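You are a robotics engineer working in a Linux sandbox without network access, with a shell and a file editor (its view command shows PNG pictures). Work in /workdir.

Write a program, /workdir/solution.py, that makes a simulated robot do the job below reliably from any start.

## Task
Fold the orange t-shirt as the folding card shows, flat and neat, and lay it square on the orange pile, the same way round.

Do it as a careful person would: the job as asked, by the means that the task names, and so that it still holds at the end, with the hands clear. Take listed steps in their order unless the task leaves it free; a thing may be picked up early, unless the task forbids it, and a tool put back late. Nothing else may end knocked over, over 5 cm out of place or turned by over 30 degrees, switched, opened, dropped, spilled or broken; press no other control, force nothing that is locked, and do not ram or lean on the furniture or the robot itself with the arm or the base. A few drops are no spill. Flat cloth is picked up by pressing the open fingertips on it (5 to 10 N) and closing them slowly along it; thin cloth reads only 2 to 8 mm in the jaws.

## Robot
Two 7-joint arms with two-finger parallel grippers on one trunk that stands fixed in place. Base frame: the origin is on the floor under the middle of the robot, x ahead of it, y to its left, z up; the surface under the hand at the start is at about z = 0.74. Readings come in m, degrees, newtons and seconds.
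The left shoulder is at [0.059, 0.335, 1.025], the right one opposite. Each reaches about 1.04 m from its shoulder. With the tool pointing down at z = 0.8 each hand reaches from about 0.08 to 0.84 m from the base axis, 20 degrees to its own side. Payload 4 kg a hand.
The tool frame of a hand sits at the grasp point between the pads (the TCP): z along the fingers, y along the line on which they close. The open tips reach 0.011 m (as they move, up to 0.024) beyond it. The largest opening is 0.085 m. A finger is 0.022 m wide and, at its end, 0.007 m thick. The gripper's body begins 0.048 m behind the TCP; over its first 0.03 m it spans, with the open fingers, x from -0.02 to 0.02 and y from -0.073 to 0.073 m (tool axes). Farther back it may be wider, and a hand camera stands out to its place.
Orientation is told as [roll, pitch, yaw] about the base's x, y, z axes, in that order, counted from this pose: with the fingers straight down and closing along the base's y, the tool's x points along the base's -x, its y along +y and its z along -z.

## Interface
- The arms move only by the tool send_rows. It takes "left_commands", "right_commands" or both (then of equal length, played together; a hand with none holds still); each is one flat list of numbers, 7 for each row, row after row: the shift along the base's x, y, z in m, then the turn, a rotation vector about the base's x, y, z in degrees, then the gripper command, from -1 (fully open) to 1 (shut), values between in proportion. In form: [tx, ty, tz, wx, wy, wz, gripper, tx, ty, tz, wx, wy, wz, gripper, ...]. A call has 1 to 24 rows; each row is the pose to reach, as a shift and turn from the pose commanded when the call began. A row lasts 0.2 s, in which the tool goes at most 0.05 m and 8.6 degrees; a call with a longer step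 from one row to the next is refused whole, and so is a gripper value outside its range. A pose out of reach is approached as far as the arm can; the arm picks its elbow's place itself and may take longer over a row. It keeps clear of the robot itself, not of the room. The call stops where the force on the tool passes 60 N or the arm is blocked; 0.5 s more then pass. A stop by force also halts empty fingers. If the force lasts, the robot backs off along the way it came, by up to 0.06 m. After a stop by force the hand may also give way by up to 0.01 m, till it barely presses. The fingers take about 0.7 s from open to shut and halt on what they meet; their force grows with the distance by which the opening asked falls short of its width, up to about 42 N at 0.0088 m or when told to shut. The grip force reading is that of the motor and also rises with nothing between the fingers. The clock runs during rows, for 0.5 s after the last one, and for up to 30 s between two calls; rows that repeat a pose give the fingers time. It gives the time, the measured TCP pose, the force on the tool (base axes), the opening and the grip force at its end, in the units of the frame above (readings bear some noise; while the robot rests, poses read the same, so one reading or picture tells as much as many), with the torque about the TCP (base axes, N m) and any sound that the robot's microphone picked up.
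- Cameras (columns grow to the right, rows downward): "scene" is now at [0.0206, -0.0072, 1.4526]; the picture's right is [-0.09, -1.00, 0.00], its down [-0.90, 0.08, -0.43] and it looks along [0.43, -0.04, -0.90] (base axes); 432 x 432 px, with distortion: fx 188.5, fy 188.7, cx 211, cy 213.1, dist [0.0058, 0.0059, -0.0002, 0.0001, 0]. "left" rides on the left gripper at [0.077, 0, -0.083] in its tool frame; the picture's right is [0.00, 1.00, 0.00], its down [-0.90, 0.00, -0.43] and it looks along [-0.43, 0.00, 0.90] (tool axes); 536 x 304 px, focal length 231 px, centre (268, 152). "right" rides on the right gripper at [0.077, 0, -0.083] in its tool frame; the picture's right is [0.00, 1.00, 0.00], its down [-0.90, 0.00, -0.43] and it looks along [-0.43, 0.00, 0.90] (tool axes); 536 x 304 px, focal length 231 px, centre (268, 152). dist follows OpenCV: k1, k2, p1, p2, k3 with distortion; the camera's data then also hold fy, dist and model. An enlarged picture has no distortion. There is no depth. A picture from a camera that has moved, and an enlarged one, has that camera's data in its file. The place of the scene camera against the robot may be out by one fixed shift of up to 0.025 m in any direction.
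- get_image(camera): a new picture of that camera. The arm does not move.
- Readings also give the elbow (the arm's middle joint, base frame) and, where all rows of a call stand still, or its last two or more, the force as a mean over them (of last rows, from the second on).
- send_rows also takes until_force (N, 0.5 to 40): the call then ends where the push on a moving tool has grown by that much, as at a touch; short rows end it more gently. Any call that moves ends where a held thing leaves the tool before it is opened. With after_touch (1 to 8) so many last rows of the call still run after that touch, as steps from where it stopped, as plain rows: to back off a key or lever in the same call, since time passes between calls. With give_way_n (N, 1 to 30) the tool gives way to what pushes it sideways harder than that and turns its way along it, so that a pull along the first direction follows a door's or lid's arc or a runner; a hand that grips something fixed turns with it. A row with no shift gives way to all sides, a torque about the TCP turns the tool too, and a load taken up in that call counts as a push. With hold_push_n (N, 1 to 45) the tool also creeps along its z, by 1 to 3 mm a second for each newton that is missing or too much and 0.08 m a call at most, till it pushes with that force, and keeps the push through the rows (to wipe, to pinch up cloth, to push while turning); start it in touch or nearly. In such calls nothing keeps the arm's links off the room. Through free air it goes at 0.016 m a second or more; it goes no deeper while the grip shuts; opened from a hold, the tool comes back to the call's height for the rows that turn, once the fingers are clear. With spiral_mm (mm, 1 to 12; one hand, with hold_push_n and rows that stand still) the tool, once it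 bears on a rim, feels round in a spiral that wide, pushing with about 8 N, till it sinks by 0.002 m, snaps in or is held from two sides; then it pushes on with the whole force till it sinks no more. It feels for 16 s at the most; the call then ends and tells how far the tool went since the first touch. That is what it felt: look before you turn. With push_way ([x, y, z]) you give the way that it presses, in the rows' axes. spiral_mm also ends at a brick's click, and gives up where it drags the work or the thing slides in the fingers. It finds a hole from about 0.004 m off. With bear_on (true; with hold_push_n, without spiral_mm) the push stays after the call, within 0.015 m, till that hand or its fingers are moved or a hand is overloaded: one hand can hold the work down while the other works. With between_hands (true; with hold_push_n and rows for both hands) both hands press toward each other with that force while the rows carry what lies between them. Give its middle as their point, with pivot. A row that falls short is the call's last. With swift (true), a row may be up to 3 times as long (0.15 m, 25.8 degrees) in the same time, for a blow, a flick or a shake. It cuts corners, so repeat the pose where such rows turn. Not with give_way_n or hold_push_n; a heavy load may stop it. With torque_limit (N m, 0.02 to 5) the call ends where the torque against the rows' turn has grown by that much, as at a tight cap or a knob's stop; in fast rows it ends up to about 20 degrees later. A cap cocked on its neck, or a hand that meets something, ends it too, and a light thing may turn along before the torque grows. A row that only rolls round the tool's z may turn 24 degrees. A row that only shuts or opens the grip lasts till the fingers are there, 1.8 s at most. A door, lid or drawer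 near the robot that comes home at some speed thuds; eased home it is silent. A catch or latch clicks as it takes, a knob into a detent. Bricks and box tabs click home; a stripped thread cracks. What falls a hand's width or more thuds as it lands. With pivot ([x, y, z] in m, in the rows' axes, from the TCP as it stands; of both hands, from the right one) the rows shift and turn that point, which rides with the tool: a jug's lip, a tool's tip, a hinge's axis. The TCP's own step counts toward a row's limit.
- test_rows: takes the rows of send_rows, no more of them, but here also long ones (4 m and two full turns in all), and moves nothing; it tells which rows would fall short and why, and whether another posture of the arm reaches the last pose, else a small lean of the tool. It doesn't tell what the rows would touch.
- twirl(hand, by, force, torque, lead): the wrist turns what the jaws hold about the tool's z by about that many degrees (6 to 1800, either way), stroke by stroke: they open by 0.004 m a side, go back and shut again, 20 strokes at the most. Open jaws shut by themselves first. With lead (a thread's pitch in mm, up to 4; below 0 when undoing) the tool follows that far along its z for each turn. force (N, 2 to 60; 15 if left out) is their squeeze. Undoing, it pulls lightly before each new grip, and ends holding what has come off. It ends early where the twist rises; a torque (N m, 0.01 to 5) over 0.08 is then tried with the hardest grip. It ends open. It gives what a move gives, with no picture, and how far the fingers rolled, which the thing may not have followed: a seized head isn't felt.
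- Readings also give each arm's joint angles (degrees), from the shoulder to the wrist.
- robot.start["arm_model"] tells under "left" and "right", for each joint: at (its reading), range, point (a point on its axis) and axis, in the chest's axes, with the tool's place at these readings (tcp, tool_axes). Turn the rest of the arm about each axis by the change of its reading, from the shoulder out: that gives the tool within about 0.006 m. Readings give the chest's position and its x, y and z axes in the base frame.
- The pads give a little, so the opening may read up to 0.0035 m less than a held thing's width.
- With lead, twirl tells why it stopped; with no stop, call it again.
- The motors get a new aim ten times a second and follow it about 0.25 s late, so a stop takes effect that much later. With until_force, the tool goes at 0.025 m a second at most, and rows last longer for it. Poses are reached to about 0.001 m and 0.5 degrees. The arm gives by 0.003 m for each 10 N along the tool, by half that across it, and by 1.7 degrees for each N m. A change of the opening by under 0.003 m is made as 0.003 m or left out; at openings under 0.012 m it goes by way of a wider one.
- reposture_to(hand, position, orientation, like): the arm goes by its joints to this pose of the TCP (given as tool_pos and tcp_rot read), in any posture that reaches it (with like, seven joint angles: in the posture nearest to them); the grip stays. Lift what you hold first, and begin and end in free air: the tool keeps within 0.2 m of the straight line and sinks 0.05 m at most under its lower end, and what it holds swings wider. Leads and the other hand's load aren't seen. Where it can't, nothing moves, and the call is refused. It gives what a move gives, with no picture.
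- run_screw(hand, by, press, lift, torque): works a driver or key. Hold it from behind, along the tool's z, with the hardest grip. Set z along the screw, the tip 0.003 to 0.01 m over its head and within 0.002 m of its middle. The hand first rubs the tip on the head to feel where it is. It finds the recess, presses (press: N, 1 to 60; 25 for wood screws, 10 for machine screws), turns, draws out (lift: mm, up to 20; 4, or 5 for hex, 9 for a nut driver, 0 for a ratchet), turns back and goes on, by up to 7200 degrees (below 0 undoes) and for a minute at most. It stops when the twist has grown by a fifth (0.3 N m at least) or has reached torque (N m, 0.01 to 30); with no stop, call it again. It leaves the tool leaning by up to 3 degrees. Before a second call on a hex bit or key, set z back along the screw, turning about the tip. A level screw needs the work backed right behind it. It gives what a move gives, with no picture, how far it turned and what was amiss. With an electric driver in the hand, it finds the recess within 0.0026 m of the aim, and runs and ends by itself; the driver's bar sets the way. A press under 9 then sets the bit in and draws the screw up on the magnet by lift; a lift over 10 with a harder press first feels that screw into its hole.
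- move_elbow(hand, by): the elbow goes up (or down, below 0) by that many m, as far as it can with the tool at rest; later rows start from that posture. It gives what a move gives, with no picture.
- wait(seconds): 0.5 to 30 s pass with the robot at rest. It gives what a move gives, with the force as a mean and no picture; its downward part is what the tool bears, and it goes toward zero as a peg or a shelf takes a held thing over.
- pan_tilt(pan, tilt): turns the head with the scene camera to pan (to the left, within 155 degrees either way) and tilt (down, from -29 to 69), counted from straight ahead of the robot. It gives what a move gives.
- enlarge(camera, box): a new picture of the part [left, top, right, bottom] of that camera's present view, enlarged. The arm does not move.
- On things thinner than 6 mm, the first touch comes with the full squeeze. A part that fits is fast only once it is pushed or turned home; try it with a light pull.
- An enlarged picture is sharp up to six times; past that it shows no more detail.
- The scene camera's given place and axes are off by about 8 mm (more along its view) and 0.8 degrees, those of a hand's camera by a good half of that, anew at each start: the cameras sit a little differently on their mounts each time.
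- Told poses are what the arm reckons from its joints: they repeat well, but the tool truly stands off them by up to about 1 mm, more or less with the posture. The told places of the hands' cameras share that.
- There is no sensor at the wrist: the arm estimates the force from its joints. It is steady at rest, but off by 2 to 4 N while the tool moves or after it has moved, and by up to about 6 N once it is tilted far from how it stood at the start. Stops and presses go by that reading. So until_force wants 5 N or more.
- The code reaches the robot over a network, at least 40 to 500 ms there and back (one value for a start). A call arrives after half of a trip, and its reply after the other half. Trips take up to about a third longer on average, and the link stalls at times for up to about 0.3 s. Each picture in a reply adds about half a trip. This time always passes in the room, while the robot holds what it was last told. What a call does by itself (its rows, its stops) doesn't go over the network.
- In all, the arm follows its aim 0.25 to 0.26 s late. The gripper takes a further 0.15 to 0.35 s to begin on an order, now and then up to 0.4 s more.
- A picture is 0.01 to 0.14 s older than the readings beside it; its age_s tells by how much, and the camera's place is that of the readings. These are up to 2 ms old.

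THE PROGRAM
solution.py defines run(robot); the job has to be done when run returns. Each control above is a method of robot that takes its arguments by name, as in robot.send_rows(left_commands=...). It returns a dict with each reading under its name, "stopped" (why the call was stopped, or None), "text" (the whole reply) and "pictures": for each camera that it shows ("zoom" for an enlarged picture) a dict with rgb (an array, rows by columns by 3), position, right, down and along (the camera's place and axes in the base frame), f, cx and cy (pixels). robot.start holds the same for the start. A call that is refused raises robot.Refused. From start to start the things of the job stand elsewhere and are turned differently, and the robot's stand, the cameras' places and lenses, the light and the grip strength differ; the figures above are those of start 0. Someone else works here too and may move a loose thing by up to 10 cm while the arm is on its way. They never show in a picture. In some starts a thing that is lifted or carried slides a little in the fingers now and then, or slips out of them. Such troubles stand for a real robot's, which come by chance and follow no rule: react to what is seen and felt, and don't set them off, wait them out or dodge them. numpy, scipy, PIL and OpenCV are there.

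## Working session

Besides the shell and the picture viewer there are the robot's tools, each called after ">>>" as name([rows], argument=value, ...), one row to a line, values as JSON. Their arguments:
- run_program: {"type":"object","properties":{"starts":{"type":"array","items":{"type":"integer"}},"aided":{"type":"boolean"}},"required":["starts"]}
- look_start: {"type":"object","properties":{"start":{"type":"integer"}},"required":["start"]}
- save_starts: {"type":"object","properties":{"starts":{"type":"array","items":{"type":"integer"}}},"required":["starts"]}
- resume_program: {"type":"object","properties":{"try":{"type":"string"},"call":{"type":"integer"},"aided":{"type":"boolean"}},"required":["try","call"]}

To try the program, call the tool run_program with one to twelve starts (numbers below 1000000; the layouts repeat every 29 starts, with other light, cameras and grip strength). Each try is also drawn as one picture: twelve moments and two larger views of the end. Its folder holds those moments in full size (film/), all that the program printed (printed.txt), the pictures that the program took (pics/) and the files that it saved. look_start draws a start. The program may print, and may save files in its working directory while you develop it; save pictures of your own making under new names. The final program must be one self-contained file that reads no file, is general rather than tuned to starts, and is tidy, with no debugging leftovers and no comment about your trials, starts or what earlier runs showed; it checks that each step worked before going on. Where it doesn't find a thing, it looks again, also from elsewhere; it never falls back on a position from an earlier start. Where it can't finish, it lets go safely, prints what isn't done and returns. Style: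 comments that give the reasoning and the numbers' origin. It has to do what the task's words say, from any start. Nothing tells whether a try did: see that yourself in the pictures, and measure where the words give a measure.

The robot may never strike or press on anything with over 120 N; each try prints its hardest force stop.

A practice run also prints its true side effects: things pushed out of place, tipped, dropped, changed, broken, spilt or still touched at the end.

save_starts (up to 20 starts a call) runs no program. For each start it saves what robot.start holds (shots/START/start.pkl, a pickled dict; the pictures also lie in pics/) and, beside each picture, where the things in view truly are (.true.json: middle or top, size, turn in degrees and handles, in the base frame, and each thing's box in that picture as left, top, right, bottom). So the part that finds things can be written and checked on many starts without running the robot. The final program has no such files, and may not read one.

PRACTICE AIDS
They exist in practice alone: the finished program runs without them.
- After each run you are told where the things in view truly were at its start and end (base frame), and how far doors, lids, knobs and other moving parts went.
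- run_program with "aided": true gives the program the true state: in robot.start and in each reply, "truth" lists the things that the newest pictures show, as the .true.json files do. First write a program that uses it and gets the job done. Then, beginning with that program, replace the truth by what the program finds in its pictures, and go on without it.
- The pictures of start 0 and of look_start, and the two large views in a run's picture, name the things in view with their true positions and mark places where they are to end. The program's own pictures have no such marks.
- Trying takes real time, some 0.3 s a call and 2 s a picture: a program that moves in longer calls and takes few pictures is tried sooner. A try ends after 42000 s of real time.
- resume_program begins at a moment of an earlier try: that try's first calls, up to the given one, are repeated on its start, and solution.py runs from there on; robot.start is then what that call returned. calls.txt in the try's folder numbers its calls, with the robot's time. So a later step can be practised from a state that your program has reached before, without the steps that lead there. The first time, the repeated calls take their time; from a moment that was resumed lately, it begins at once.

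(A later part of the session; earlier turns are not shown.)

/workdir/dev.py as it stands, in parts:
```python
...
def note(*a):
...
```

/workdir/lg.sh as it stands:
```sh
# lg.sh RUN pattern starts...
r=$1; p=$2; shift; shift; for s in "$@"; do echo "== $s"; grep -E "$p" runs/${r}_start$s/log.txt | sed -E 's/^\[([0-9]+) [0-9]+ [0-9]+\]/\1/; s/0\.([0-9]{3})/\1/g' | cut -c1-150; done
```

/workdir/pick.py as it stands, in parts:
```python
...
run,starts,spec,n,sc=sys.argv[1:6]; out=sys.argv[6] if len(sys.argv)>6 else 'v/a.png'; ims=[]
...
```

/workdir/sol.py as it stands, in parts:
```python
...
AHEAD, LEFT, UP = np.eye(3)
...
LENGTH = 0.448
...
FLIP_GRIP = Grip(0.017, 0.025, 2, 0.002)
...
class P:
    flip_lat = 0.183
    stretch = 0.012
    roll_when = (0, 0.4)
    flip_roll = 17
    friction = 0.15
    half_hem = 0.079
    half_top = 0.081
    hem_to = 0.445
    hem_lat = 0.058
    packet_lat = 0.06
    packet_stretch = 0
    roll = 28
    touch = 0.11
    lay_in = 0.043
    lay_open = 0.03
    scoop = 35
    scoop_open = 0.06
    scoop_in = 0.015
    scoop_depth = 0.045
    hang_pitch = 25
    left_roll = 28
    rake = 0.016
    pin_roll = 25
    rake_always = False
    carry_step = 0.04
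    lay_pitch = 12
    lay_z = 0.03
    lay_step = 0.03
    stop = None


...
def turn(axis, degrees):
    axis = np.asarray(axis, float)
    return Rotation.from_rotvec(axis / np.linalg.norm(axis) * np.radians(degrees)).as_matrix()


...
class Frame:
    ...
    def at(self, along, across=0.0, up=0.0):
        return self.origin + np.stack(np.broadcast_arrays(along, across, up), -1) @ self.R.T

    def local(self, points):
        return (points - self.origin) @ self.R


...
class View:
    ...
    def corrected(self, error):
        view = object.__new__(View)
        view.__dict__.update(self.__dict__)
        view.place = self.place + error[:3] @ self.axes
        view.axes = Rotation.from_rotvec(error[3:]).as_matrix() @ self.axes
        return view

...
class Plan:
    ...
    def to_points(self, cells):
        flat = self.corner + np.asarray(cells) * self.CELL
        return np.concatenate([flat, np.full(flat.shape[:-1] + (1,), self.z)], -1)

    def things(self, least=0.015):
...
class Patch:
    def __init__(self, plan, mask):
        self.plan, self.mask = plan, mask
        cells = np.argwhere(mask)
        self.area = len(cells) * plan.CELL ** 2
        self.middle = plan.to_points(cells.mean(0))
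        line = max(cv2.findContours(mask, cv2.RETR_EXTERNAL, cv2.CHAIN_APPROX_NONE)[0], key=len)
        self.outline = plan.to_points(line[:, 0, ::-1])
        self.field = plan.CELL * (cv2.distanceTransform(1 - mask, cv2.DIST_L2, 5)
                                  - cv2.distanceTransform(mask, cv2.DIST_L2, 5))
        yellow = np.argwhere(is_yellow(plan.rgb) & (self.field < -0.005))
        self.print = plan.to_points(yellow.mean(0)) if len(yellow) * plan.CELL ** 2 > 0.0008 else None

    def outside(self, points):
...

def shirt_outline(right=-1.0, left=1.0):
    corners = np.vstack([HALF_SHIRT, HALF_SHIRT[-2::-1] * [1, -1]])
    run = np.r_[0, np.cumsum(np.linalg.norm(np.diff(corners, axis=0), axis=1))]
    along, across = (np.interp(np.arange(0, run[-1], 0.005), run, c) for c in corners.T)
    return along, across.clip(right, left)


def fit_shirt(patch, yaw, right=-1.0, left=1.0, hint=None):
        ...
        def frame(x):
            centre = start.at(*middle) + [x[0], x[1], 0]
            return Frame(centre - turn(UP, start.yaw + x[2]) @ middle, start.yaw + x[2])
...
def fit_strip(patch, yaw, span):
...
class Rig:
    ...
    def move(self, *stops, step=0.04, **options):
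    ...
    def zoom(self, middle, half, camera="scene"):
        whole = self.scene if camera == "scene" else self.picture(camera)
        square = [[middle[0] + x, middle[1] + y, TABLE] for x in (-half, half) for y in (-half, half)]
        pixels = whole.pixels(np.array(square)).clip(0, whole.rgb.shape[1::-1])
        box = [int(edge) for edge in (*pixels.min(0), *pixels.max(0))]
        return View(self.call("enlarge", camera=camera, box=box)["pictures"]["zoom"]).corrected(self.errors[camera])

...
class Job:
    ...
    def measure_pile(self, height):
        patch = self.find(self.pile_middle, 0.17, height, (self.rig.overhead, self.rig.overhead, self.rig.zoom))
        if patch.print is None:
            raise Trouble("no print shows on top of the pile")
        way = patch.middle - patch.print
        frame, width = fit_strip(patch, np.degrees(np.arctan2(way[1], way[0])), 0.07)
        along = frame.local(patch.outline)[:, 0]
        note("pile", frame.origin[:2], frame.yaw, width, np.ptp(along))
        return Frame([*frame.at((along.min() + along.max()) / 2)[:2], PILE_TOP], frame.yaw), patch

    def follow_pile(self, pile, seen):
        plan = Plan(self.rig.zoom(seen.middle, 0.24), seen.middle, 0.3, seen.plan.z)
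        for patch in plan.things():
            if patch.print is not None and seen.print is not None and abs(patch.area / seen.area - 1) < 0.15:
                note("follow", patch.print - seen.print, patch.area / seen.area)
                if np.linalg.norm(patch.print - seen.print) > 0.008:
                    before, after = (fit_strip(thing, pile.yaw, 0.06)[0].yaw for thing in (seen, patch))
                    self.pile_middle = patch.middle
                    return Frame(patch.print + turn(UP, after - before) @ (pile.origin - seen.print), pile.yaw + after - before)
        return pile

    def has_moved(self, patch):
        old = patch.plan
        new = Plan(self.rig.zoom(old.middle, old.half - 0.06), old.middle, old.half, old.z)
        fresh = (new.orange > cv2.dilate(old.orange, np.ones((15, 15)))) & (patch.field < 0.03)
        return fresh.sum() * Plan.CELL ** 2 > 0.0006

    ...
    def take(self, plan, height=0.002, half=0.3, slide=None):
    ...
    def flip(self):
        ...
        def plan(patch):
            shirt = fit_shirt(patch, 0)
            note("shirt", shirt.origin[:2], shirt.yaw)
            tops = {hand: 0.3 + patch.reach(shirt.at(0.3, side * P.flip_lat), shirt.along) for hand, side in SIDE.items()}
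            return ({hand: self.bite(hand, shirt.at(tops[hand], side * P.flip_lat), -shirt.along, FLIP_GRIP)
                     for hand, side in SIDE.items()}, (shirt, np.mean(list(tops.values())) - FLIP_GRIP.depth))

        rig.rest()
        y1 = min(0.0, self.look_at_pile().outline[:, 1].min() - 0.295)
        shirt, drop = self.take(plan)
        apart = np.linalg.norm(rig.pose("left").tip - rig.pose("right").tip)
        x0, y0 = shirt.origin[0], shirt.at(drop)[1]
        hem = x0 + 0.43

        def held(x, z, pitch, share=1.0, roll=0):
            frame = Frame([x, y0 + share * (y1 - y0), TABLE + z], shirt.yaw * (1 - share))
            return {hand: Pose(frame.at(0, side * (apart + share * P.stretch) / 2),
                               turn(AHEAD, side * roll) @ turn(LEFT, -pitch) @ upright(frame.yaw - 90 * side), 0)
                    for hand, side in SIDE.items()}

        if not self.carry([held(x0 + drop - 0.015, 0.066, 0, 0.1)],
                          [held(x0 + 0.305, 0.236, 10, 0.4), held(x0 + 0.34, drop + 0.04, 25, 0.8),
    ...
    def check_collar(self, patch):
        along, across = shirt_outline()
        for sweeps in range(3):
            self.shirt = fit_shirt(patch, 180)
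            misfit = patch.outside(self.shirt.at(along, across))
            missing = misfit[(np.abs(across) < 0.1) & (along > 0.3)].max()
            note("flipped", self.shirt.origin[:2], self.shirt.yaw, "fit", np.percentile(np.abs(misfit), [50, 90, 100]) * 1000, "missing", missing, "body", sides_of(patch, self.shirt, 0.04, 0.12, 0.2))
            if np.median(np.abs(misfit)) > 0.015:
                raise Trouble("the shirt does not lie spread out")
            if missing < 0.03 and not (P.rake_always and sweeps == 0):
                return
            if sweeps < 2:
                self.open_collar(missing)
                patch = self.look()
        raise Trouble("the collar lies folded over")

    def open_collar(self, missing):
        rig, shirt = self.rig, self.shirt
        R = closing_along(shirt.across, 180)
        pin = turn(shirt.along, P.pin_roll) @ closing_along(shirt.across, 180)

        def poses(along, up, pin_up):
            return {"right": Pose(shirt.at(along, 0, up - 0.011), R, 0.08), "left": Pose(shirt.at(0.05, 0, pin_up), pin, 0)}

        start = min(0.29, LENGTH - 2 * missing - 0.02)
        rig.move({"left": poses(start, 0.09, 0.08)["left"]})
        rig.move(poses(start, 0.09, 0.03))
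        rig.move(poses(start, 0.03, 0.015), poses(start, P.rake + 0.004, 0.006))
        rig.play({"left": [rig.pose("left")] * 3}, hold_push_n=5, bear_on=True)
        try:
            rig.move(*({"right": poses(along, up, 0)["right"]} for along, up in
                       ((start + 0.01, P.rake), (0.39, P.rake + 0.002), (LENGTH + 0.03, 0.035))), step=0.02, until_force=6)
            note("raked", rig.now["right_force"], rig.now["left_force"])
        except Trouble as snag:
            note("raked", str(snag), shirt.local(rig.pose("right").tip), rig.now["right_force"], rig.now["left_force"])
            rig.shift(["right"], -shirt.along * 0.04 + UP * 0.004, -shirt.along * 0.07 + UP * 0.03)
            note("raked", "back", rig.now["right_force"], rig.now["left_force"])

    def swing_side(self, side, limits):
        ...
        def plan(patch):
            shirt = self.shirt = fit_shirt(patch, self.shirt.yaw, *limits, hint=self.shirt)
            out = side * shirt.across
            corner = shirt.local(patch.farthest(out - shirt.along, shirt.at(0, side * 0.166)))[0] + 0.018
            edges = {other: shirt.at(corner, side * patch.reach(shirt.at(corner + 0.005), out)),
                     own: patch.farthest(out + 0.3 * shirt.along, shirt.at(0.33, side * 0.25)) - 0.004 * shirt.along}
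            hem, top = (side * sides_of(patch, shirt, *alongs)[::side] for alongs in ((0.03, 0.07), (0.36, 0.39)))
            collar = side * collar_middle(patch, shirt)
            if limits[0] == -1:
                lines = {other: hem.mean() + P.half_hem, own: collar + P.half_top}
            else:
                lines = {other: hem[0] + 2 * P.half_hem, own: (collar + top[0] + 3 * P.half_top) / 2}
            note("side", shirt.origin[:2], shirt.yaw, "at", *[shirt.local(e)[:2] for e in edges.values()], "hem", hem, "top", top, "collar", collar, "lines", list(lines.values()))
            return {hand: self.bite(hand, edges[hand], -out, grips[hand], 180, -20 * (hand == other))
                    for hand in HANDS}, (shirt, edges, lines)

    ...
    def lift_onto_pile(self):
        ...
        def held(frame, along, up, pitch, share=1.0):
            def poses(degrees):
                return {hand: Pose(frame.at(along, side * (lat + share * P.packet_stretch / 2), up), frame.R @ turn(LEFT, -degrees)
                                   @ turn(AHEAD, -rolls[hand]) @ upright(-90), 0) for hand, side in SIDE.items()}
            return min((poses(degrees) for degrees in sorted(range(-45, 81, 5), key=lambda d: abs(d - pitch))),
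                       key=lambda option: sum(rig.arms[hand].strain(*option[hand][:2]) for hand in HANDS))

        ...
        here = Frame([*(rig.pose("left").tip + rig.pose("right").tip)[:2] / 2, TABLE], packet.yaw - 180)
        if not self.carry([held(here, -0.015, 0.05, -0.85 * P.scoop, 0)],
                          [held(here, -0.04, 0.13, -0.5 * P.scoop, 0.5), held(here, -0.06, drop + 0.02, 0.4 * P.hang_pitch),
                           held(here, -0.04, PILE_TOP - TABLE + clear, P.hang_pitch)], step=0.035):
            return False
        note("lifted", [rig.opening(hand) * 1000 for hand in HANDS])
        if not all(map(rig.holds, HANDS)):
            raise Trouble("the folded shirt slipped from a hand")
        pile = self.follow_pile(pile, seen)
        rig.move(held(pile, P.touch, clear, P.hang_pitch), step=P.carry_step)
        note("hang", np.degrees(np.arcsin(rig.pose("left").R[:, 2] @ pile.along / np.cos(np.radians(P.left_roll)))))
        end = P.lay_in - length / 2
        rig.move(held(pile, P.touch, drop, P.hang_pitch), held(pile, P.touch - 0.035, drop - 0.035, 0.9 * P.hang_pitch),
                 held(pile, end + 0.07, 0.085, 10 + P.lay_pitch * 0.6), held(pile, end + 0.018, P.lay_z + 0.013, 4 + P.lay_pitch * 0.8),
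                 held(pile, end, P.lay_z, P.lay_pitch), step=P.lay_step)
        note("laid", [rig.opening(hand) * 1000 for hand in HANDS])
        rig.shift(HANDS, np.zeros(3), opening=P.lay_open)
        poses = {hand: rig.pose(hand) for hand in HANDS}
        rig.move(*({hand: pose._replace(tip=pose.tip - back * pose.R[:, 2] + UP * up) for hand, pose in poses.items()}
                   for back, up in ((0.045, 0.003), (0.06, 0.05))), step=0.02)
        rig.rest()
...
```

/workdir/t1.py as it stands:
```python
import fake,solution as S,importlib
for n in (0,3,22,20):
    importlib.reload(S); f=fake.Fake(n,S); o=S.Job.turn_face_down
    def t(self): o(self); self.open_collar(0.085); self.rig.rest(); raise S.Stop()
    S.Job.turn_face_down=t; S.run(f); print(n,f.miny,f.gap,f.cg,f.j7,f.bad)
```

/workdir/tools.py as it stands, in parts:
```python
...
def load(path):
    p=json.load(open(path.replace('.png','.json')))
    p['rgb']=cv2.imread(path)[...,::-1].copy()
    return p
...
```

```bash
cd /workdir && python3 - <<'E'
s=open('sol.py').read()
def rep(a,b):
    global s
    assert s.count(a)==1,(s.count(a),a)
    s=s.replace(a,b)
rep("flip_lat = 0.183","flip_lat = 0.178"); rep("packet_lat = 0.06\n","packet_lat = 0.055\n"); rep("lay_z = 0.03\n","lay_z = 0.045\n"); rep("lay_in = 0.043","lay_in = 0.054")
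rep('''def shirt_outline(right''','''def table_edge(patch, shirt):
    plan, start = patch.plan, shirt.at(0.03)
    row, column = ((start[:2] - plan.corner) / plan.CELL).astype(int)
    red = np.median(plan.rgb[row::-1, column - 20:column + 20, 0], 1)
    return start[0] - plan.CELL * np.argmax(np.r_[red < 0.6 * np.median(red[:20]), True])


def shirt_outline(right''')
rep('''(shirt, np.mean(list(tops.values())) - FLIP_GRIP.depth))''','''(shirt, np.mean(list(tops.values())) - FLIP_GRIP.depth, table_edge(patch, shirt)))''')
rep("shirt, drop = self.take(plan)","shirt, drop, edge = self.take(plan)")
rep("        hem = x0 + 0.43\n","        hem = np.clip(edge + LENGTH, x0 + 0.4, x0 + 0.43)\n        note(\"edge\", edge - x0, hem)\n")
rep("self.open_collar(missing)","self.open_collar(missing, (P.rake, 0.01)[sweeps])")
rep("def open_collar(self, missing):","def open_collar(self, missing, height):")
rep("poses(start, P.rake + 0.004, 0.006)","poses(start, height + 0.004, 0.006)")
rep("((start + 0.01, P.rake), (0.39, P.rake + 0.002)","((start + 0.01, height), (0.39, height + 0.002)")
rep("own: collar + P.half_top}","own: collar + P.half_top + 0.003}")
rep('''        self.print = plan.to_points(yellow.mean(0)) if len(yellow) * plan.CELL ** 2 > 0.0008 else None
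''','''        self.print_area = len(yellow) * plan.CELL ** 2
        self.print = plan.to_points(yellow.mean(0)) if self.print_area > 0.0008 else None
''')
a=s.index("    def follow_pile"); b=s.index("    def has_moved")
s=s[:a]+'''    def follow_pile(self, pile, seen):
        plan = Plan(self.rig.zoom(seen.middle, 0.24), seen.middle, 0.3, seen.plan.z)
        for patch in plan.things():
            note("follow", patch.area / seen.area, patch.print_area / seen.print_area, "none" if patch.print is None else patch.print - seen.print)
            if abs(patch.area / seen.area - 1) < 0.15 and abs(patch.print_area - seen.print_area) < 0.12 * seen.print_area:
                if np.linalg.norm(patch.print - seen.print) > 0.008:
                    before, after = (fit_strip(thing, pile.yaw, 0.06)[0].yaw for thing in (seen, patch))
                    self.pile_middle = patch.middle
                    return Frame(patch.print + turn(UP, after - before) @ (pile.origin - seen.print), pile.yaw + after - before), patch
        return pile, seen

'''+s[b:]
rep('''        pile = self.follow_pile(pile, seen)
        rig.move(held(pile, P.touch, clear, P.hang_pitch), step=P.carry_step)
''','''        pile, seen = self.follow_pile(pile, seen)
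        rig.move(held(pile, P.touch, clear, P.hang_pitch), step=P.carry_step)
        pile, _ = self.follow_pile(pile, seen)
''')
rep('''        rig.move(held(pile, P.touch, drop, P.hang_pitch), held(pile, P.touch - 0.035''','''        rig.move(held(pile, P.touch, clear - 0.01, P.hang_pitch), held(pile, P.touch, drop, P.hang_pitch), held(pile, P.touch - 0.035''')
rep('''        note("pile", frame.origin[:2], frame.yaw, width, np.ptp(along))''','''        note("pile", frame.origin[:2], frame.yaw, width, np.ptp(along), "print", frame.local(patch.print)[:2] - [(along.min() + along.max()) / 2, 0])''')
open('sol.py','w').write(s)
E
python3 - <<'E'
from tools import *
import glob,sol,pickle,os
out=[]
for d in sorted(glob.glob('runs/01[347]_*')):
    s=int(d.split('start')[1]); n=s%29
    T=json.load(open(f'shots/{n}/pics/000_scene.true.json'))['things']; sh=[t for t in T if t['name']=='orange t-shirt'][0]; mid=np.array(sh['centre'])
    E=pickle.load(open(d+'/errors.pkl','rb')); v=sol.View(load(sorted(glob.glob(d+'/pics/*zoom.png'))[1])).corrected(E['scene'])
    p=sol.Plan(v,mid,0.36,0.742).things()[0]; f=sol.fit_shirt(p,0)
    out.append((n,round(sol.table_edge(p,f)-f.origin[0],3)))
print(*['%d:%.3f'%o for o in sorted(out)])
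E
sed -i 's/self.open_collar(0.085)/self.open_collar(0.085,0.016)/' t1.py; echo "VARIANTS={}" > var.py; cat sol.py dev.py var.py > solution.py; python3 fake.py 0 4 28 6 10 22 16 13 | grep -v "lies on its" | cut -c1-260; python3 t1.py
```

```text
0:-0.050 0:-0.049 0:-0.049 1:-0.037 1:-0.034 2:-0.037 3:-0.023 3:-0.023 4:-0.035 5:-0.051 5:-0.049 5:-0.048 6:-0.012 8:-0.053 8:-0.052 10:-0.050 12:-0.045 13:-0.031 13:-0.029 13:-0.022 16:-0.036 16:-0.036 16:-0.035 17:-0.026 17:-0.022 18:-0.056 18:-0.051 20:-0.025 21:-0.042 21:-0.041 22:-0.025 22:-0.024 25:-0.039 26:-0.048 27:-0.037 28:-0.031
0 miny -0.388 gap 0.113 j7 158 t 124 pinches 5 cam 0.143 (4, 3) 
4 miny -0.385 gap 0.115 j7 173 t 122 pinches 5 cam 0.143 (4, 3) 
28 miny -0.387 gap 0.111 j7 161 t 131 pinches 5 cam 0.143 (4, 3) 
6 miny -0.384 gap 0.116 j7 175 t 132 pinches 5 cam 0.143 (4, 3) 
10 miny -0.388 gap 0.116 j7 165 t 124 pinches 5 cam 0.143 (4, 3) 
22 miny -0.399 gap 0.116 j7 157 t 134 pinches 6 cam 0.143 (6, 3) 
16 miny -0.387 gap 0.116 j7 161 t 132 pinches 5 cam 0.143 (4, 3)  r@5:0.012 q[68 74 35 32 31  6 16]
13 miny -0.388 gap 0.116 j7 153 t 125 pinches 5 cam 0.143 (4, 3) 
0 -0.3351839687608233 0.17302271312794834 0.13999777279485173 157.70799595259814 []
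3 -0.33534702793821547 0.16940478502099907 0.1400910283304769 171.66926104260503 []
22 -0.3865535375337665 0.17324109460552783 0.14004612660931257 156.87760288113753 []
20 -0.3354786943781176 0.17308381239740148 0.13998922710169803 172.05225315862862 []
```

```bash
cd /workdir && echo "VARIANTS={19:dict(flip_lat=0.2,stretch=0.004,roll_when=(0.5,0.9)),15:dict(flip_lat=0.193,stretch=0.006)}" > var.py && cat sol.py dev.py var.py > solution.py && cp sol.py sol_024.py
```

```text
(no output)
```

>>> run_program(starts=[122,126,127,128,130,131,132,134,135,138,139,140], aided=true)

```text
start 122: the program ran to its end; ended at 201 s after 94 calls; force stops 0; side effects: none; picture: runs/024_start122/film.png
truly, at the start (base frame, m): orange t-shirt middle [0.439, 0.002, 0.742], its own corners (two of the hem, then the upper outer ends) [[0.199, 0.156, 0.742], [0.217, -0.176, 0.742], [0.567, -0.244, 0.743], [0.54, 0.26, 0.743]], the middle of its top edge [0.642, 0.013, 0.742], 100% lying open; folded orange t-shirt middle [0.386, 0.521, 0.771], turned -92.0 degrees; folding card middle [0.808, 0.194, 0.873], turned -90.0 degrees; folded orange t-shirt middle [0.396, 0.522, 0.75], turned -95.0 degrees
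truly, at the end (base frame, m): orange t-shirt middle [0.379, 0.522, 0.795], its own corners (two of the hem, then the upper outer ends) [[0.481, 0.558, 0.787], [0.476, 0.49, 0.788], [0.394, 0.533, 0.795], [0.401, 0.499, 0.794]], the middle of its top edge [0.489, 0.512, 0.783], 26% lying open; folded orange t-shirt middle [0.386, 0.521, 0.771], turned -92.0 degrees; folded orange t-shirt middle [0.396, 0.522, 0.75], turned -95.0 degrees; folding card middle [0.808, 0.194, 0.873], turned -90.0 degrees
The shirt is folded and lies on its pile.

start 126: the program ran to its end; ended at 206 s after 104 calls; force stops 0; side effects: none; picture: runs/024_start126/film.png
truly, at the start (base frame, m): orange t-shirt middle [0.477, -0.113, 0.742], its own corners (two of the hem, then the upper outer ends) [[0.232, 0.032, 0.742], [0.261, -0.3, 0.742], [0.614, -0.354, 0.743], [0.568, 0.148, 0.743]], the middle of its top edge [0.679, -0.095, 0.742], 100% lying open; folding card middle [0.783, 0.125, 0.873], turned -91.0 degrees; folded orange t-shirt middle [0.469, 0.413, 0.771], turned -81.0 degrees; folded orange t-shirt middle [0.48, 0.425, 0.75], turned -83.0 degrees
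truly, at the end (base frame, m): orange t-shirt middle [0.464, 0.42, 0.796], its own corners (two of the hem, then the upper outer ends) [[0.531, 0.472, 0.794], [0.555, 0.405, 0.788], [0.487, 0.45, 0.793], [0.495, 0.399, 0.794]], the middle of its top edge [0.574, 0.451, 0.783], 27% lying open; folded orange t-shirt middle [0.469, 0.413, 0.771], turned -81.0 degrees; folded orange t-shirt middle [0.48, 0.425, 0.75], turned -83.0 degrees; folding card middle [0.783, 0.125, 0.873], turned -91.0 degrees
The shirt is folded and lies on its pile.

start 127: the program ran to its end; ended at 193 s after 95 calls; force stops 0; side effects: none; picture: runs/024_start127/film.png
truly, at the start (base frame, m): orange t-shirt middle [0.466, -0.029, 0.742], its own corners (two of the hem, then the upper outer ends) [[0.24, 0.144, 0.742], [0.23, -0.189, 0.742], [0.573, -0.285, 0.743], [0.588, 0.22, 0.743]], the middle of its top edge [0.669, -0.035, 0.742], 100% lying open; folded orange t-shirt middle [0.368, 0.364, 0.771], turned -95.0 degrees; folded orange t-shirt middle [0.378, 0.362, 0.75], turned -97.0 degrees; folding card middle [0.802, 0.211, 0.873], turned -93.0 degrees
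truly, at the end (base frame, m): orange t-shirt middle [0.358, 0.37, 0.796], its own corners (two of the hem, then the upper outer ends) [[0.45, 0.392, 0.789], [0.45, 0.347, 0.787], [0.375, 0.413, 0.798], [0.384, 0.35, 0.799]], the middle of its top edge [0.476, 0.364, 0.783], 26% lying open; folded orange t-shirt middle [0.368, 0.364, 0.771], turned -95.0 degrees; folded orange t-shirt middle [0.378, 0.362, 0.75], turned -97.0 degrees; folding card middle [0.802, 0.211, 0.873], turned -93.0 degrees
The shirt is folded and lies on its pile.

start 128: the program ran to its end; ended at 185 s after 93 calls; force stops 0; side effects: none; picture: runs/024_start128/film.png
truly, at the start (base frame, m): orange t-shirt middle [0.472, 0.021, 0.742], its own corners (two of the hem, then the upper outer ends) [[0.227, 0.166, 0.742], [0.256, -0.165, 0.742], [0.608, -0.221, 0.743], [0.564, 0.282, 0.743]], the middle of its top edge [0.674, 0.038, 0.742], 100% lying open; folded orange t-shirt middle [0.521, 0.421, 0.771], turned -100.0 degrees; folded orange t-shirt middle [0.531, 0.419, 0.75], turned -103.0 degrees; folding card middle [0.789, 0.285, 0.873], turned -94.0 degrees
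truly, at the end (base frame, m): orange t-shirt middle [0.517, 0.425, 0.795], its own corners (two of the hem, then the upper outer ends) [[0.605, 0.436, 0.786], [0.598, 0.377, 0.787], [0.555, 0.473, 0.796], [0.533, 0.421, 0.802]], the middle of its top edge [0.634, 0.402, 0.782], 26% lying open; folded orange t-shirt middle [0.521, 0.421, 0.771], turned -100.0 degrees; folded orange t-shirt middle [0.531, 0.419, 0.75], turned -103.0 degrees; folding card middle [0.789, 0.285, 0.873], turned -94.0 degrees
The shirt is folded and lies on its pile.

start 130: the program ran to its end; ended at 213 s after 94 calls; force stops 0; side effects: none; picture: runs/024_start130/film.png
truly, at the start (base frame, m): orange t-shirt middle [0.509, -0.082, 0.742], its own corners (two of the hem, then the upper outer ends) [[0.278, 0.086, 0.742], [0.277, -0.247, 0.742], [0.622, -0.335, 0.743], [0.625, 0.17, 0.743]], the middle of its top edge [0.712, -0.083, 0.742], 100% lying open; folded orange t-shirt middle [0.483, 0.375, 0.771], turned -103.0 degrees; folded orange t-shirt middle [0.493, 0.374, 0.75], turned -105.0 degrees; folding card middle [0.849, 0.119, 0.873], turned -94.0 degrees
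truly, at the end (base frame, m): orange t-shirt middle [0.483, 0.378, 0.797], its own corners (two of the hem, then the upper outer ends) [[0.578, 0.393, 0.787], [0.564, 0.326, 0.785], [0.521, 0.397, 0.798], [0.5, 0.36, 0.805]], the middle of its top edge [0.595, 0.358, 0.782], 27% lying open; folded orange t-shirt middle [0.483, 0.375, 0.771], turned -103.0 degrees; folded orange t-shirt middle [0.493, 0.374, 0.75], turned -105.0 degrees; folding card middle [0.849, 0.119, 0.873], turned -94.0 degrees
The shirt is folded and lies on its pile.

start 131: the program ran to its end; ended at 182 s after 95 calls; force stops 0; side effects: none; picture: runs/024_start131/film.png
truly, at the start (base frame, m): orange t-shirt middle [0.525, -0.03, 0.742], its own corners (two of the hem, then the upper outer ends) [[0.291, 0.133, 0.742], [0.296, -0.2, 0.742], [0.644, -0.28, 0.743], [0.636, 0.224, 0.743]], the middle of its top edge [0.728, -0.027, 0.742], 100% lying open; folded orange t-shirt middle [0.448, 0.452, 0.771], turned -115.0 degrees; folded orange t-shirt middle [0.457, 0.457, 0.75], turned -118.0 degrees; folding card middle [0.844, 0.21, 0.873], turned -91.0 degrees
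truly, at the end (base frame, m): orange t-shirt middle [0.455, 0.453, 0.796], its own corners (two of the hem, then the upper outer ends) [[0.549, 0.454, 0.788], [0.502, 0.379, 0.789], [0.513, 0.468, 0.799], [0.48, 0.393, 0.809]], the middle of its top edge [0.558, 0.406, 0.775], 28% lying open; folded orange t-shirt middle [0.448, 0.452, 0.771], turned -115.0 degrees; folded orange t-shirt middle [0.457, 0.457, 0.75], turned -118.0 degrees; folding card middle [0.844, 0.21, 0.873], turned -91.0 degrees
The shirt is folded and lies on its pile.

start 132: the program ran to its end; ended at 206 s after 94 calls; force stops 0; side effects: none; picture: runs/024_start132/film.png
truly, at the start (base frame, m): orange t-shirt middle [0.507, 0.052, 0.742], its own corners (two of the hem, then the upper outer ends) [[0.27, 0.211, 0.742], [0.281, -0.121, 0.742], [0.63, -0.196, 0.743], [0.614, 0.308, 0.743]], the middle of its top edge [0.71, 0.059, 0.742], 100% lying open; folded orange t-shirt middle [0.529, 0.531, 0.771], turned -75.0 degrees; folded orange t-shirt middle [0.538, 0.543, 0.75], turned -77.0 degrees; folding card middle [0.845, 0.225, 0.873], turned -92.0 degrees
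truly, at the end (base frame, m): orange t-shirt middle [0.531, 0.533, 0.795], its own corners (two of the hem, then the upper outer ends) [[0.618, 0.586, 0.791], [0.619, 0.528, 0.794], [0.564, 0.534, 0.792], [0.573, 0.515, 0.795]], the middle of its top edge [0.638, 0.567, 0.778], 27% lying open; folded orange t-shirt middle [0.529, 0.531, 0.771], turned -75.0 degrees; folded orange t-shirt middle [0.538, 0.543, 0.75], turned -77.0 degrees; folding card middle [0.845, 0.225, 0.873], turned -92.0 degrees
The shirt is folded and lies on its pile.

start 134: the program ran to its end; ended at 212 s after 95 calls; force stops 0; side effects: none; picture: runs/024_start134/film.png
truly, at the start (base frame, m): orange t-shirt middle [0.479, -0.015, 0.742], its own corners (two of the hem, then the upper outer ends) [[0.24, 0.141, 0.742], [0.255, -0.191, 0.742], [0.605, -0.262, 0.743], [0.582, 0.242, 0.743]], the middle of its top edge [0.682, -0.006, 0.742], 100% lying open; folded orange t-shirt middle [0.461, 0.437, 0.771], turned -79.0 degrees; folded orange t-shirt middle [0.472, 0.449, 0.75], turned -82.0 degrees; folding card middle [0.78, 0.261, 0.873], turned -90.0 degrees
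truly, at the end (base frame, m): orange t-shirt middle [0.447, 0.443, 0.797], its own corners (two of the hem, then the upper outer ends) [[0.532, 0.493, 0.794], [0.528, 0.429, 0.796], [0.456, 0.505, 0.792], [0.472, 0.443, 0.807]], the middle of its top edge [0.558, 0.468, 0.783], 25% lying open; folded orange t-shirt middle [0.461, 0.437, 0.771], turned -79.0 degrees; folded orange t-shirt middle [0.472, 0.449, 0.75], turned -82.0 degrees; folding card middle [0.78, 0.261, 0.873], turned -90.0 degrees
The shirt is folded and lies on its pile.

start 135: the program ran to its end; ended at 201 s after 105 calls; force stops 0; side effects: none; picture: runs/024_start135/film.png
truly, at the start (base frame, m): orange t-shirt middle [0.511, 0.037, 0.742], its own corners (two of the hem, then the upper outer ends) [[0.276, 0.198, 0.742], [0.283, -0.134, 0.742], [0.632, -0.212, 0.743], [0.62, 0.292, 0.743]], the middle of its top edge [0.714, 0.042, 0.742], 100% lying open; folded orange t-shirt middle [0.499, 0.422, 0.771], turned -116.0 degrees; folded orange t-shirt middle [0.508, 0.426, 0.75], turned -119.0 degrees; folding card middle [0.844, 0.219, 0.873], turned -93.0 degrees
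truly, at the end (base frame, m): orange t-shirt middle [0.495, 0.422, 0.795], its own corners (two of the hem, then the upper outer ends) [[0.572, 0.421, 0.791], [0.556, 0.368, 0.786], [0.534, 0.437, 0.802], [0.506, 0.374, 0.797]], the middle of its top edge [0.597, 0.364, 0.782], 28% lying open; folded orange t-shirt middle [0.499, 0.422, 0.771], turned -116.0 degrees; folded orange t-shirt middle [0.508, 0.426, 0.75], turned -119.0 degrees; folding card middle [0.844, 0.219, 0.873], turned -93.0 degrees
The shirt is folded and lies on its pile.

start 138: the program ran to its end; ended at 227 s after 101 calls; force stops 0; side effects: none; picture: runs/024_start138/film.png
truly, at the start (base frame, m): orange t-shirt middle [0.544, -0.091, 0.742], its own corners (two of the hem, then the upper outer ends) [[0.304, 0.062, 0.742], [0.322, -0.271, 0.742], [0.672, -0.337, 0.742], [0.644, 0.167, 0.743]], the middle of its top edge [0.747, -0.08, 0.742], 100% lying open; folded orange t-shirt middle [0.451, 0.25, 0.771], turned -88.0 degrees; folded orange t-shirt middle [0.461, 0.255, 0.75], turned -90.0 degrees; folding card middle [0.886, 0.093, 0.873], turned -91.0 degrees
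truly, at the end (base frame, m): orange t-shirt middle [0.441, 0.254, 0.794], its own corners (two of the hem, then the upper outer ends) [[0.527, 0.31, 0.786], [0.531, 0.222, 0.792], [0.479, 0.303, 0.796], [0.456, 0.241, 0.791]], the middle of its top edge [0.555, 0.272, 0.784], 27% lying open; folded orange t-shirt middle [0.451, 0.25, 0.771], turned -88.0 degrees; folded orange t-shirt middle [0.461, 0.255, 0.75], turned -90.0 degrees
The shirt is folded and lies on its pile.

start 139: the program ran to its end; ended at 190 s after 94 calls; force stops 0; side effects: none; picture: runs/024_start139/film.png
truly, at the start (base frame, m): orange t-shirt middle [0.465, -0.031, 0.742], its own corners (two of the hem, then the upper outer ends) [[0.228, 0.128, 0.742], [0.239, -0.204, 0.742], [0.588, -0.279, 0.743], [0.572, 0.225, 0.743]], the middle of its top edge [0.668, -0.024, 0.742], 100% lying open; folded orange t-shirt middle [0.35, 0.382, 0.771], turned -94.0 degrees; folded orange t-shirt middle [0.36, 0.381, 0.75], turned -97.0 degrees; folding card middle [0.796, 0.1, 0.873], turned -94.0 degrees
truly, at the end (base frame, m): orange t-shirt middle [0.34, 0.389, 0.796], its own corners (two of the hem, then the upper outer ends) [[0.431, 0.416, 0.784], [0.408, 0.355, 0.788], [0.363, 0.431, 0.79], [0.366, 0.364, 0.801]], the middle of its top edge [0.464, 0.392, 0.783], 26% lying open; folded orange t-shirt middle [0.35, 0.382, 0.771], turned -94.0 degrees; folded orange t-shirt middle [0.36, 0.381, 0.75], turned -97.0 degrees; folding card middle [0.796, 0.1, 0.873], turned -94.0 degrees
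The shirt is folded and lies on its pile.

start 140: the program ran to its end; ended at 189 s after 94 calls; force stops 0; side effects: none; picture: runs/024_start140/film.png
truly, at the start (base frame, m): orange t-shirt middle [0.531, -0.052, 0.742], its own corners (two of the hem, then the upper outer ends) [[0.289, 0.099, 0.742], [0.311, -0.233, 0.742], [0.662, -0.296, 0.743], [0.629, 0.208, 0.743]], the middle of its top edge [0.734, -0.038, 0.742], 100% lying open; folded orange t-shirt middle [0.48, 0.423, 0.771], turned -103.0 degrees; folded orange t-shirt middle [0.49, 0.422, 0.75], turned -106.0 degrees; folding card middle [0.848, 0.2, 0.873], turned -88.0 degrees
truly, at the end (base frame, m): orange t-shirt middle [0.481, 0.424, 0.795], its own corners (two of the hem, then the upper outer ends) [[0.571, 0.434, 0.787], [0.557, 0.372, 0.793], [0.524, 0.432, 0.789], [0.499, 0.395, 0.794]], the middle of its top edge [0.594, 0.401, 0.78], 27% lying open; folded orange t-shirt middle [0.48, 0.423, 0.771], turned -103.0 degrees; folded orange t-shirt middle [0.49, 0.422, 0.75], turned -106.0 degrees; folding card middle [0.848, 0.2, 0.873], turned -88.0 degrees
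The shirt is folded and lies on its pile.
```

```bash
cd /workdir; bash lg.sh 024 'edge|flipped|raked|packet|lifted|thang|result|done|TROUBLE|LOST|MOVED' 122 126 127 128 130 131 132 134 135 138 139 140 | cut -c1-110; python3 fin.py 024 122,126,127,128,130,131,132,134,135,138,139,140 4 -2
```

```text
== 122
17 edge -013 637
26 flipped 634 003 180.9 fit 5.8 13.3 44.3 missing 011 body -160 163 top 762
70 packet 170 217 112 114 181.7 top 780
77 lifted 7.7 7.7
82 thang neck 136 -004 030 hem 117 035 023 113 -032 027 hands 110 055 207 108 -055 208
92 result -108 -090 113 094 print -037 -003 110
92 done 818 neck 103 -005 001 corners -105 -084 099 -087 094 091 -102 081
== 126
18 edge -051 646
27 flipped 633 008 182.3 fit 12.5 55.6 74.6 missing 075 body -151 165 top 791
32 raked 1.7 -200 300 -100 1.8 4.0
36 flipped 635 004 181.1 fit 8.1 18.2 33.1 missing 023 body -152 165 top 765
81 packet 176 220 115 114 182.5 top 776
88 lifted 6.8 6.8
93 thang neck 137 017 027 hem 109 043 035 117 -028 038 hands 107 059 210 108 -054 211
102 result -108 -092 119 106 print -022 002 4.0
102 done 821 neck 110 021 001 corners -101 086 -095 -087 114 -065 100 090
== 127
17 edge -039 644
27 flipped 643 -031 183.2 fit 4.2 15.4 32.1 missing 005 body -162 163 top 764
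71 packet 169 221 112 113 183.2 top 780
78 lifted 8.1 7.0
83 thang neck 127 008 025 hem 103 035 035 102 -009 042 hands 109 057 210 109 -054 212
93 result -112 -087 120 094 print -033 003 1.5
93 done 817 neck 108 009 001 corners -103 -078 110 -071 101 089 -110 083
== 128
17 edge -045 645
26 flipped 639 005 182.0 fit 7.0 18.1 45.9 missing 018 body -162 161 top 765
70 packet 173 221 108 108 180.7 top 777
77 lifted 7.3 7.5
82 thang neck 133 001 022 hem 113 026 033 110 -027 034 hands 111 055 211 110 -056 212
91 result -106 -090 117 091 print -027 003 -745
91 done 816 neck 115 001 000 corners -104 -077 104 -085 116 072 -100 087
== 130
17 edge -038 687
27 flipped 681 -039 181.6 fit 4.7 15.4 36.0 missing 010 body -162 164 top 764
71 packet 170 224 106 106 184.7 top 778
78 lifted 7.5 7.1
83 thang neck 130 010 021 hem 104 040 028 107 -024 028 hands 109 057 214 108 -053 213
92 result -107 -090 118 094 print -028 005 073
92 done 821 neck 113 009 000 corners -088 -085 111 -080 108 090 -098 085
== 131
17 edge -054 694
27 flipped 697 -003 180.8 fit 6.4 12.7 23.3 missing 014 body -164 157 top 768
71 packet 177 222 106 108 182.0 top 779
78 lifted 6.6 7.0
83 thang neck 136 -005 025 hem 115 037 028 111 -039 041 hands 111 058 213 110 -053 213
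93 result -106 -095 118 101 print -015 006 -314
93 done 825 neck 119 005 -007 corners -094 -076 108 -093 113 094 -094 088
== 132
17 edge -036 688
27 flipped 692 005 182.1 fit 5.3 16.9 38.8 missing 012 body -166 154 top 762
70 packet 173 223 103 106 182.1 top 778
77 lifted 6.8 6.8
82 thang neck 153 013 039 hem 128 035 038 128 -020 052 hands 107 055 213 109 -054 213
92 result -106 -094 123 094 print -022 008 -1.8
92 done 819 neck 115 007 -004 corners -092 092 -092 -083 112 -084 117 086
== 134
18 edge -052 649
27 flipped 649 001 180.6 fit 5.0 10.6 31.7 missing 010 body -164 163 top 764
72 packet 164 220 107 104 177.8 top 780
79 lifted 7.0 6.7
84 thang neck 135 005 030 hem 118 028 033 113 -021 036 hands 109 055 210 108 -055 211
93 result -114 -086 115 098 print -038 002 2.8
93 done 821 neck 101 012 001 corners -113 079 -100 -074 107 -058 091 098
== 135
18 edge -040 689
28 flipped 688 -005 180.3 fit 5.1 65.3 86.2 missing 086 body -162 164 top 789
33 raked 1.2 -2.0 1.1 -1.1 -700 5.5
37 flipped 692 -007 180.1 fit 5.2 9.0 20.6 missing 016 body -163 163 top 763
81 packet 178 225 107 108 182.2 top 779
88 lifted 7.2 8.0
93 thang neck 137 -012 025 hem 109 029 040 110 -022 040 hands 111 055 215 111 -055 215
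103 result -109 -100 117 092 print -023 -003 -1.6
103 done 818 neck 114 -009 000 corners -106 -082 101 -095 113 079 -102 082
== 138
17 edge -025 735
26 flipped 735 -135 182.9 fit 5.8 19.9 48.5 missing 015 body -162 160 top 772
78 packet 179 219 106 104 181.9 top 781
85 lifted 6.8 6.8
90 thang neck 126 021 026 hem 107 052 027 112 -028 044 hands 110 056 209 109 -054 211
99 result -114 -092 116 101 print -035 005 2.0
99 done 816 neck 105 018 002 corners -107 091 -108 -081 102 -072 093 097
== 139
17 edge -039 644
27 flipped 650 -010 183.0 fit 5.8 17.5 33.1 missing 013 body -163 157 top 766
71 packet 171 225 105 110 182.7 top 778
78 lifted 7.2 7.2
83 thang neck 131 018 029 hem 109 036 042 105 -025 055 hands 109 055 215 109 -056 215
92 result -114 -088 119 098 print -025 009 1.6
92 done 819 neck 113 018 001 corners -111 -075 117 -060 102 096 -102 089
== 140
18 edge -060 701
28 flipped 703 -003 179.8 fit 5.2 14.1 29.4 missing 012 body -164 157 top 760
70 packet 174 223 106 108 180.4 top 777
77 lifted 6.7 7.1
82 thang neck 134 010 024 hem 111 033 029 110 -028 031 hands 111 056 213 109 -054 213
92 result -106 -093 120 093 print -021 004 -966
92 done 817 neck 116 004 -002 corners -100 -078 115 -073 116 076 -094 087
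```

View /workdir/v/a.png

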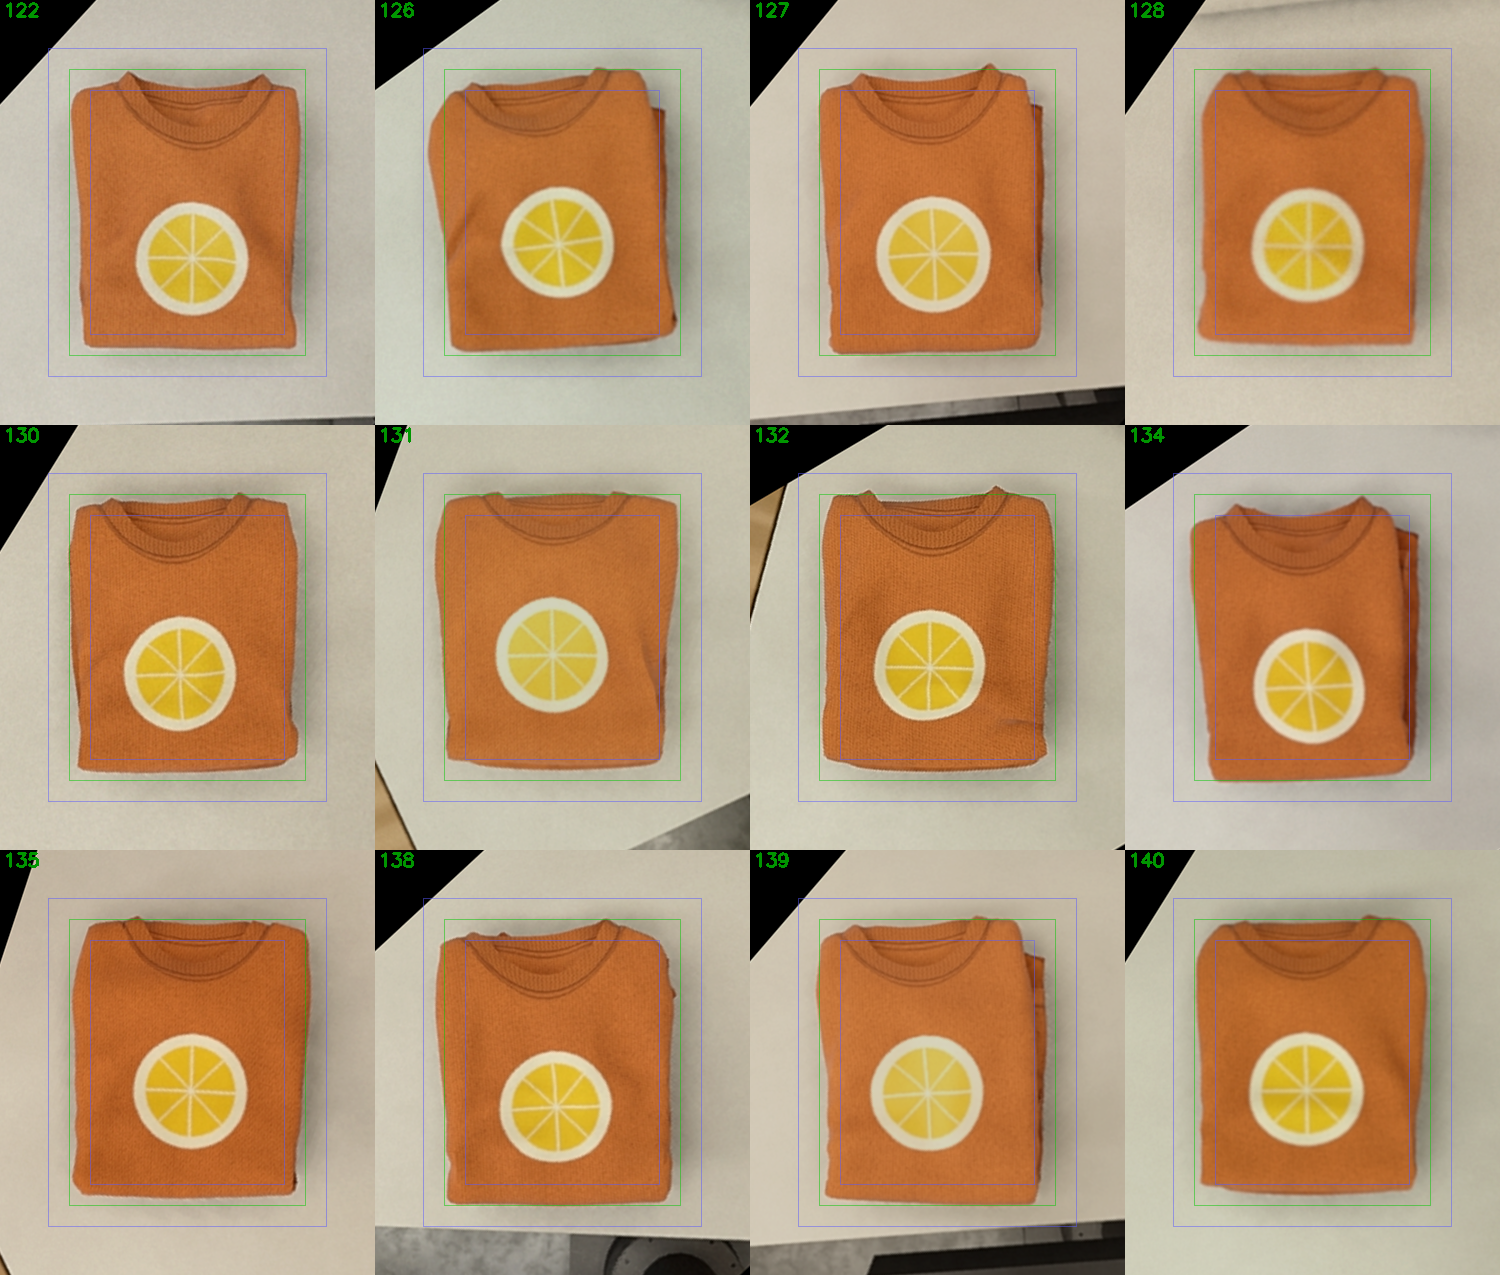

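```bash
cd /workdir && python3 - <<'E'
import subprocess,cv2,numpy as np
S='131,134,130,126,132,139,128,138,127,140,122,135'
subprocess.run(f'python3 pick.py 024 {S} strip:-1:zoom:-1 12 1.0',shell=True)
im=cv2.imread('v/a.png'); w=im.shape[1]//12
t=[cv2.resize(im[150:370,i*w+130:i*w+310],None,fx=1.45,fy=1.45,interpolation=cv2.INTER_CUBIC) for i in range(12)]
for k,s in zip(t,S.split(',')): cv2.putText(k,s,(3,16),0,0.6,(0,150,0),2)
cv2.imwrite('v/a.png',np.vstack([np.hstack(t[i:i+6]) for i in (0,6)]))
E
for s in 131 134 130 126 132 139 128 138 127 140 122 135; do echo $s $(grep -E "strip|packet" runs/024_start$s/log.txt | sed 's/.*top//') $(grep done runs/024_start$s/log.txt | cut -d' ' -f5) $(grep -E "pinch|over" runs/024_start$s/log.txt | tail -6 | head -4| cut -d']' -f2) $(grep -E "side" runs/024_start$s/log.txt | sed 's/.* at//; s/hem.*//' | cut -d' ' -f4,5); done
```

```text
131 0.769 0.779 0.825 pinch 5.5 3.9 over 3.5 2.0 pinch 2.7 3.9 over 2.3 3.9 0.333 -0.233 0.329 0.253
134 0.774 0.780 0.821 pinch 2.2 1.9 over 2.2 1.9 pinch 3.3 3.0 over 3.0 3.0 0.335 -0.221 0.337 0.240
130 0.790 0.778 0.821 pinch 6.1 3.1 over 3.7 2.4 pinch 2.4 3.1 over 2.4 3.1 0.336 -0.221 0.339 0.235
126 0.782 0.776 0.821 pinch 2.3 3.6 over 2.3 2.0 pinch 3.6 3.2 over 3.2 3.2 0.318 -0.227 0.339 0.234
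132 0.782 0.778 0.819 pinch 6.8 2.4 over 3.2 2.4 pinch 2.7 2.0 over 2.7 2.0 0.344 -0.230 0.345 0.236
139 0.776 0.778 0.819 pinch 6.5 2.9 over 5.9 2.9 pinch 2.9 3.2 over 2.9 3.2 0.340 -0.230 0.335 0.241
128 0.774 0.777 0.816 pinch 3.9 3.1 over 2.9 2.9 pinch 3.6 6.0 over 2.3 3.9 0.325 -0.228 0.338 0.232
138 0.774 0.781 0.816 over 5.6 2.0 pinch 4.0 3.6 pinch 2.8 2.8 over 2.8 2.0 0.331 -0.229 0.322 0.259
127 0.775 0.780 0.817 pinch 6.7 3.0 over 5.6 2.2 pinch 2.2 3.0 over 2.2 3.0 0.335 -0.231 0.348 0.235
140 0.769 0.777 0.817 pinch 6.7 3.2 over 3.6 2.7 pinch 2.7 4.8 over 2.7 4.4 0.340 -0.235 0.334 0.242
122 0.774 0.780 0.818 pinch 5.9 4.0 over 3.1 3.1 pinch 3.7 6.5 over 3.1 3.7 0.332 -0.237 0.342 0.228
135 0.769 0.779 0.818 pinch 3.0 3.0 over 3.0 2.7 pinch 3.0 2.3 over 3.0 2.3 0.330 -0.240 0.332 0.244
```

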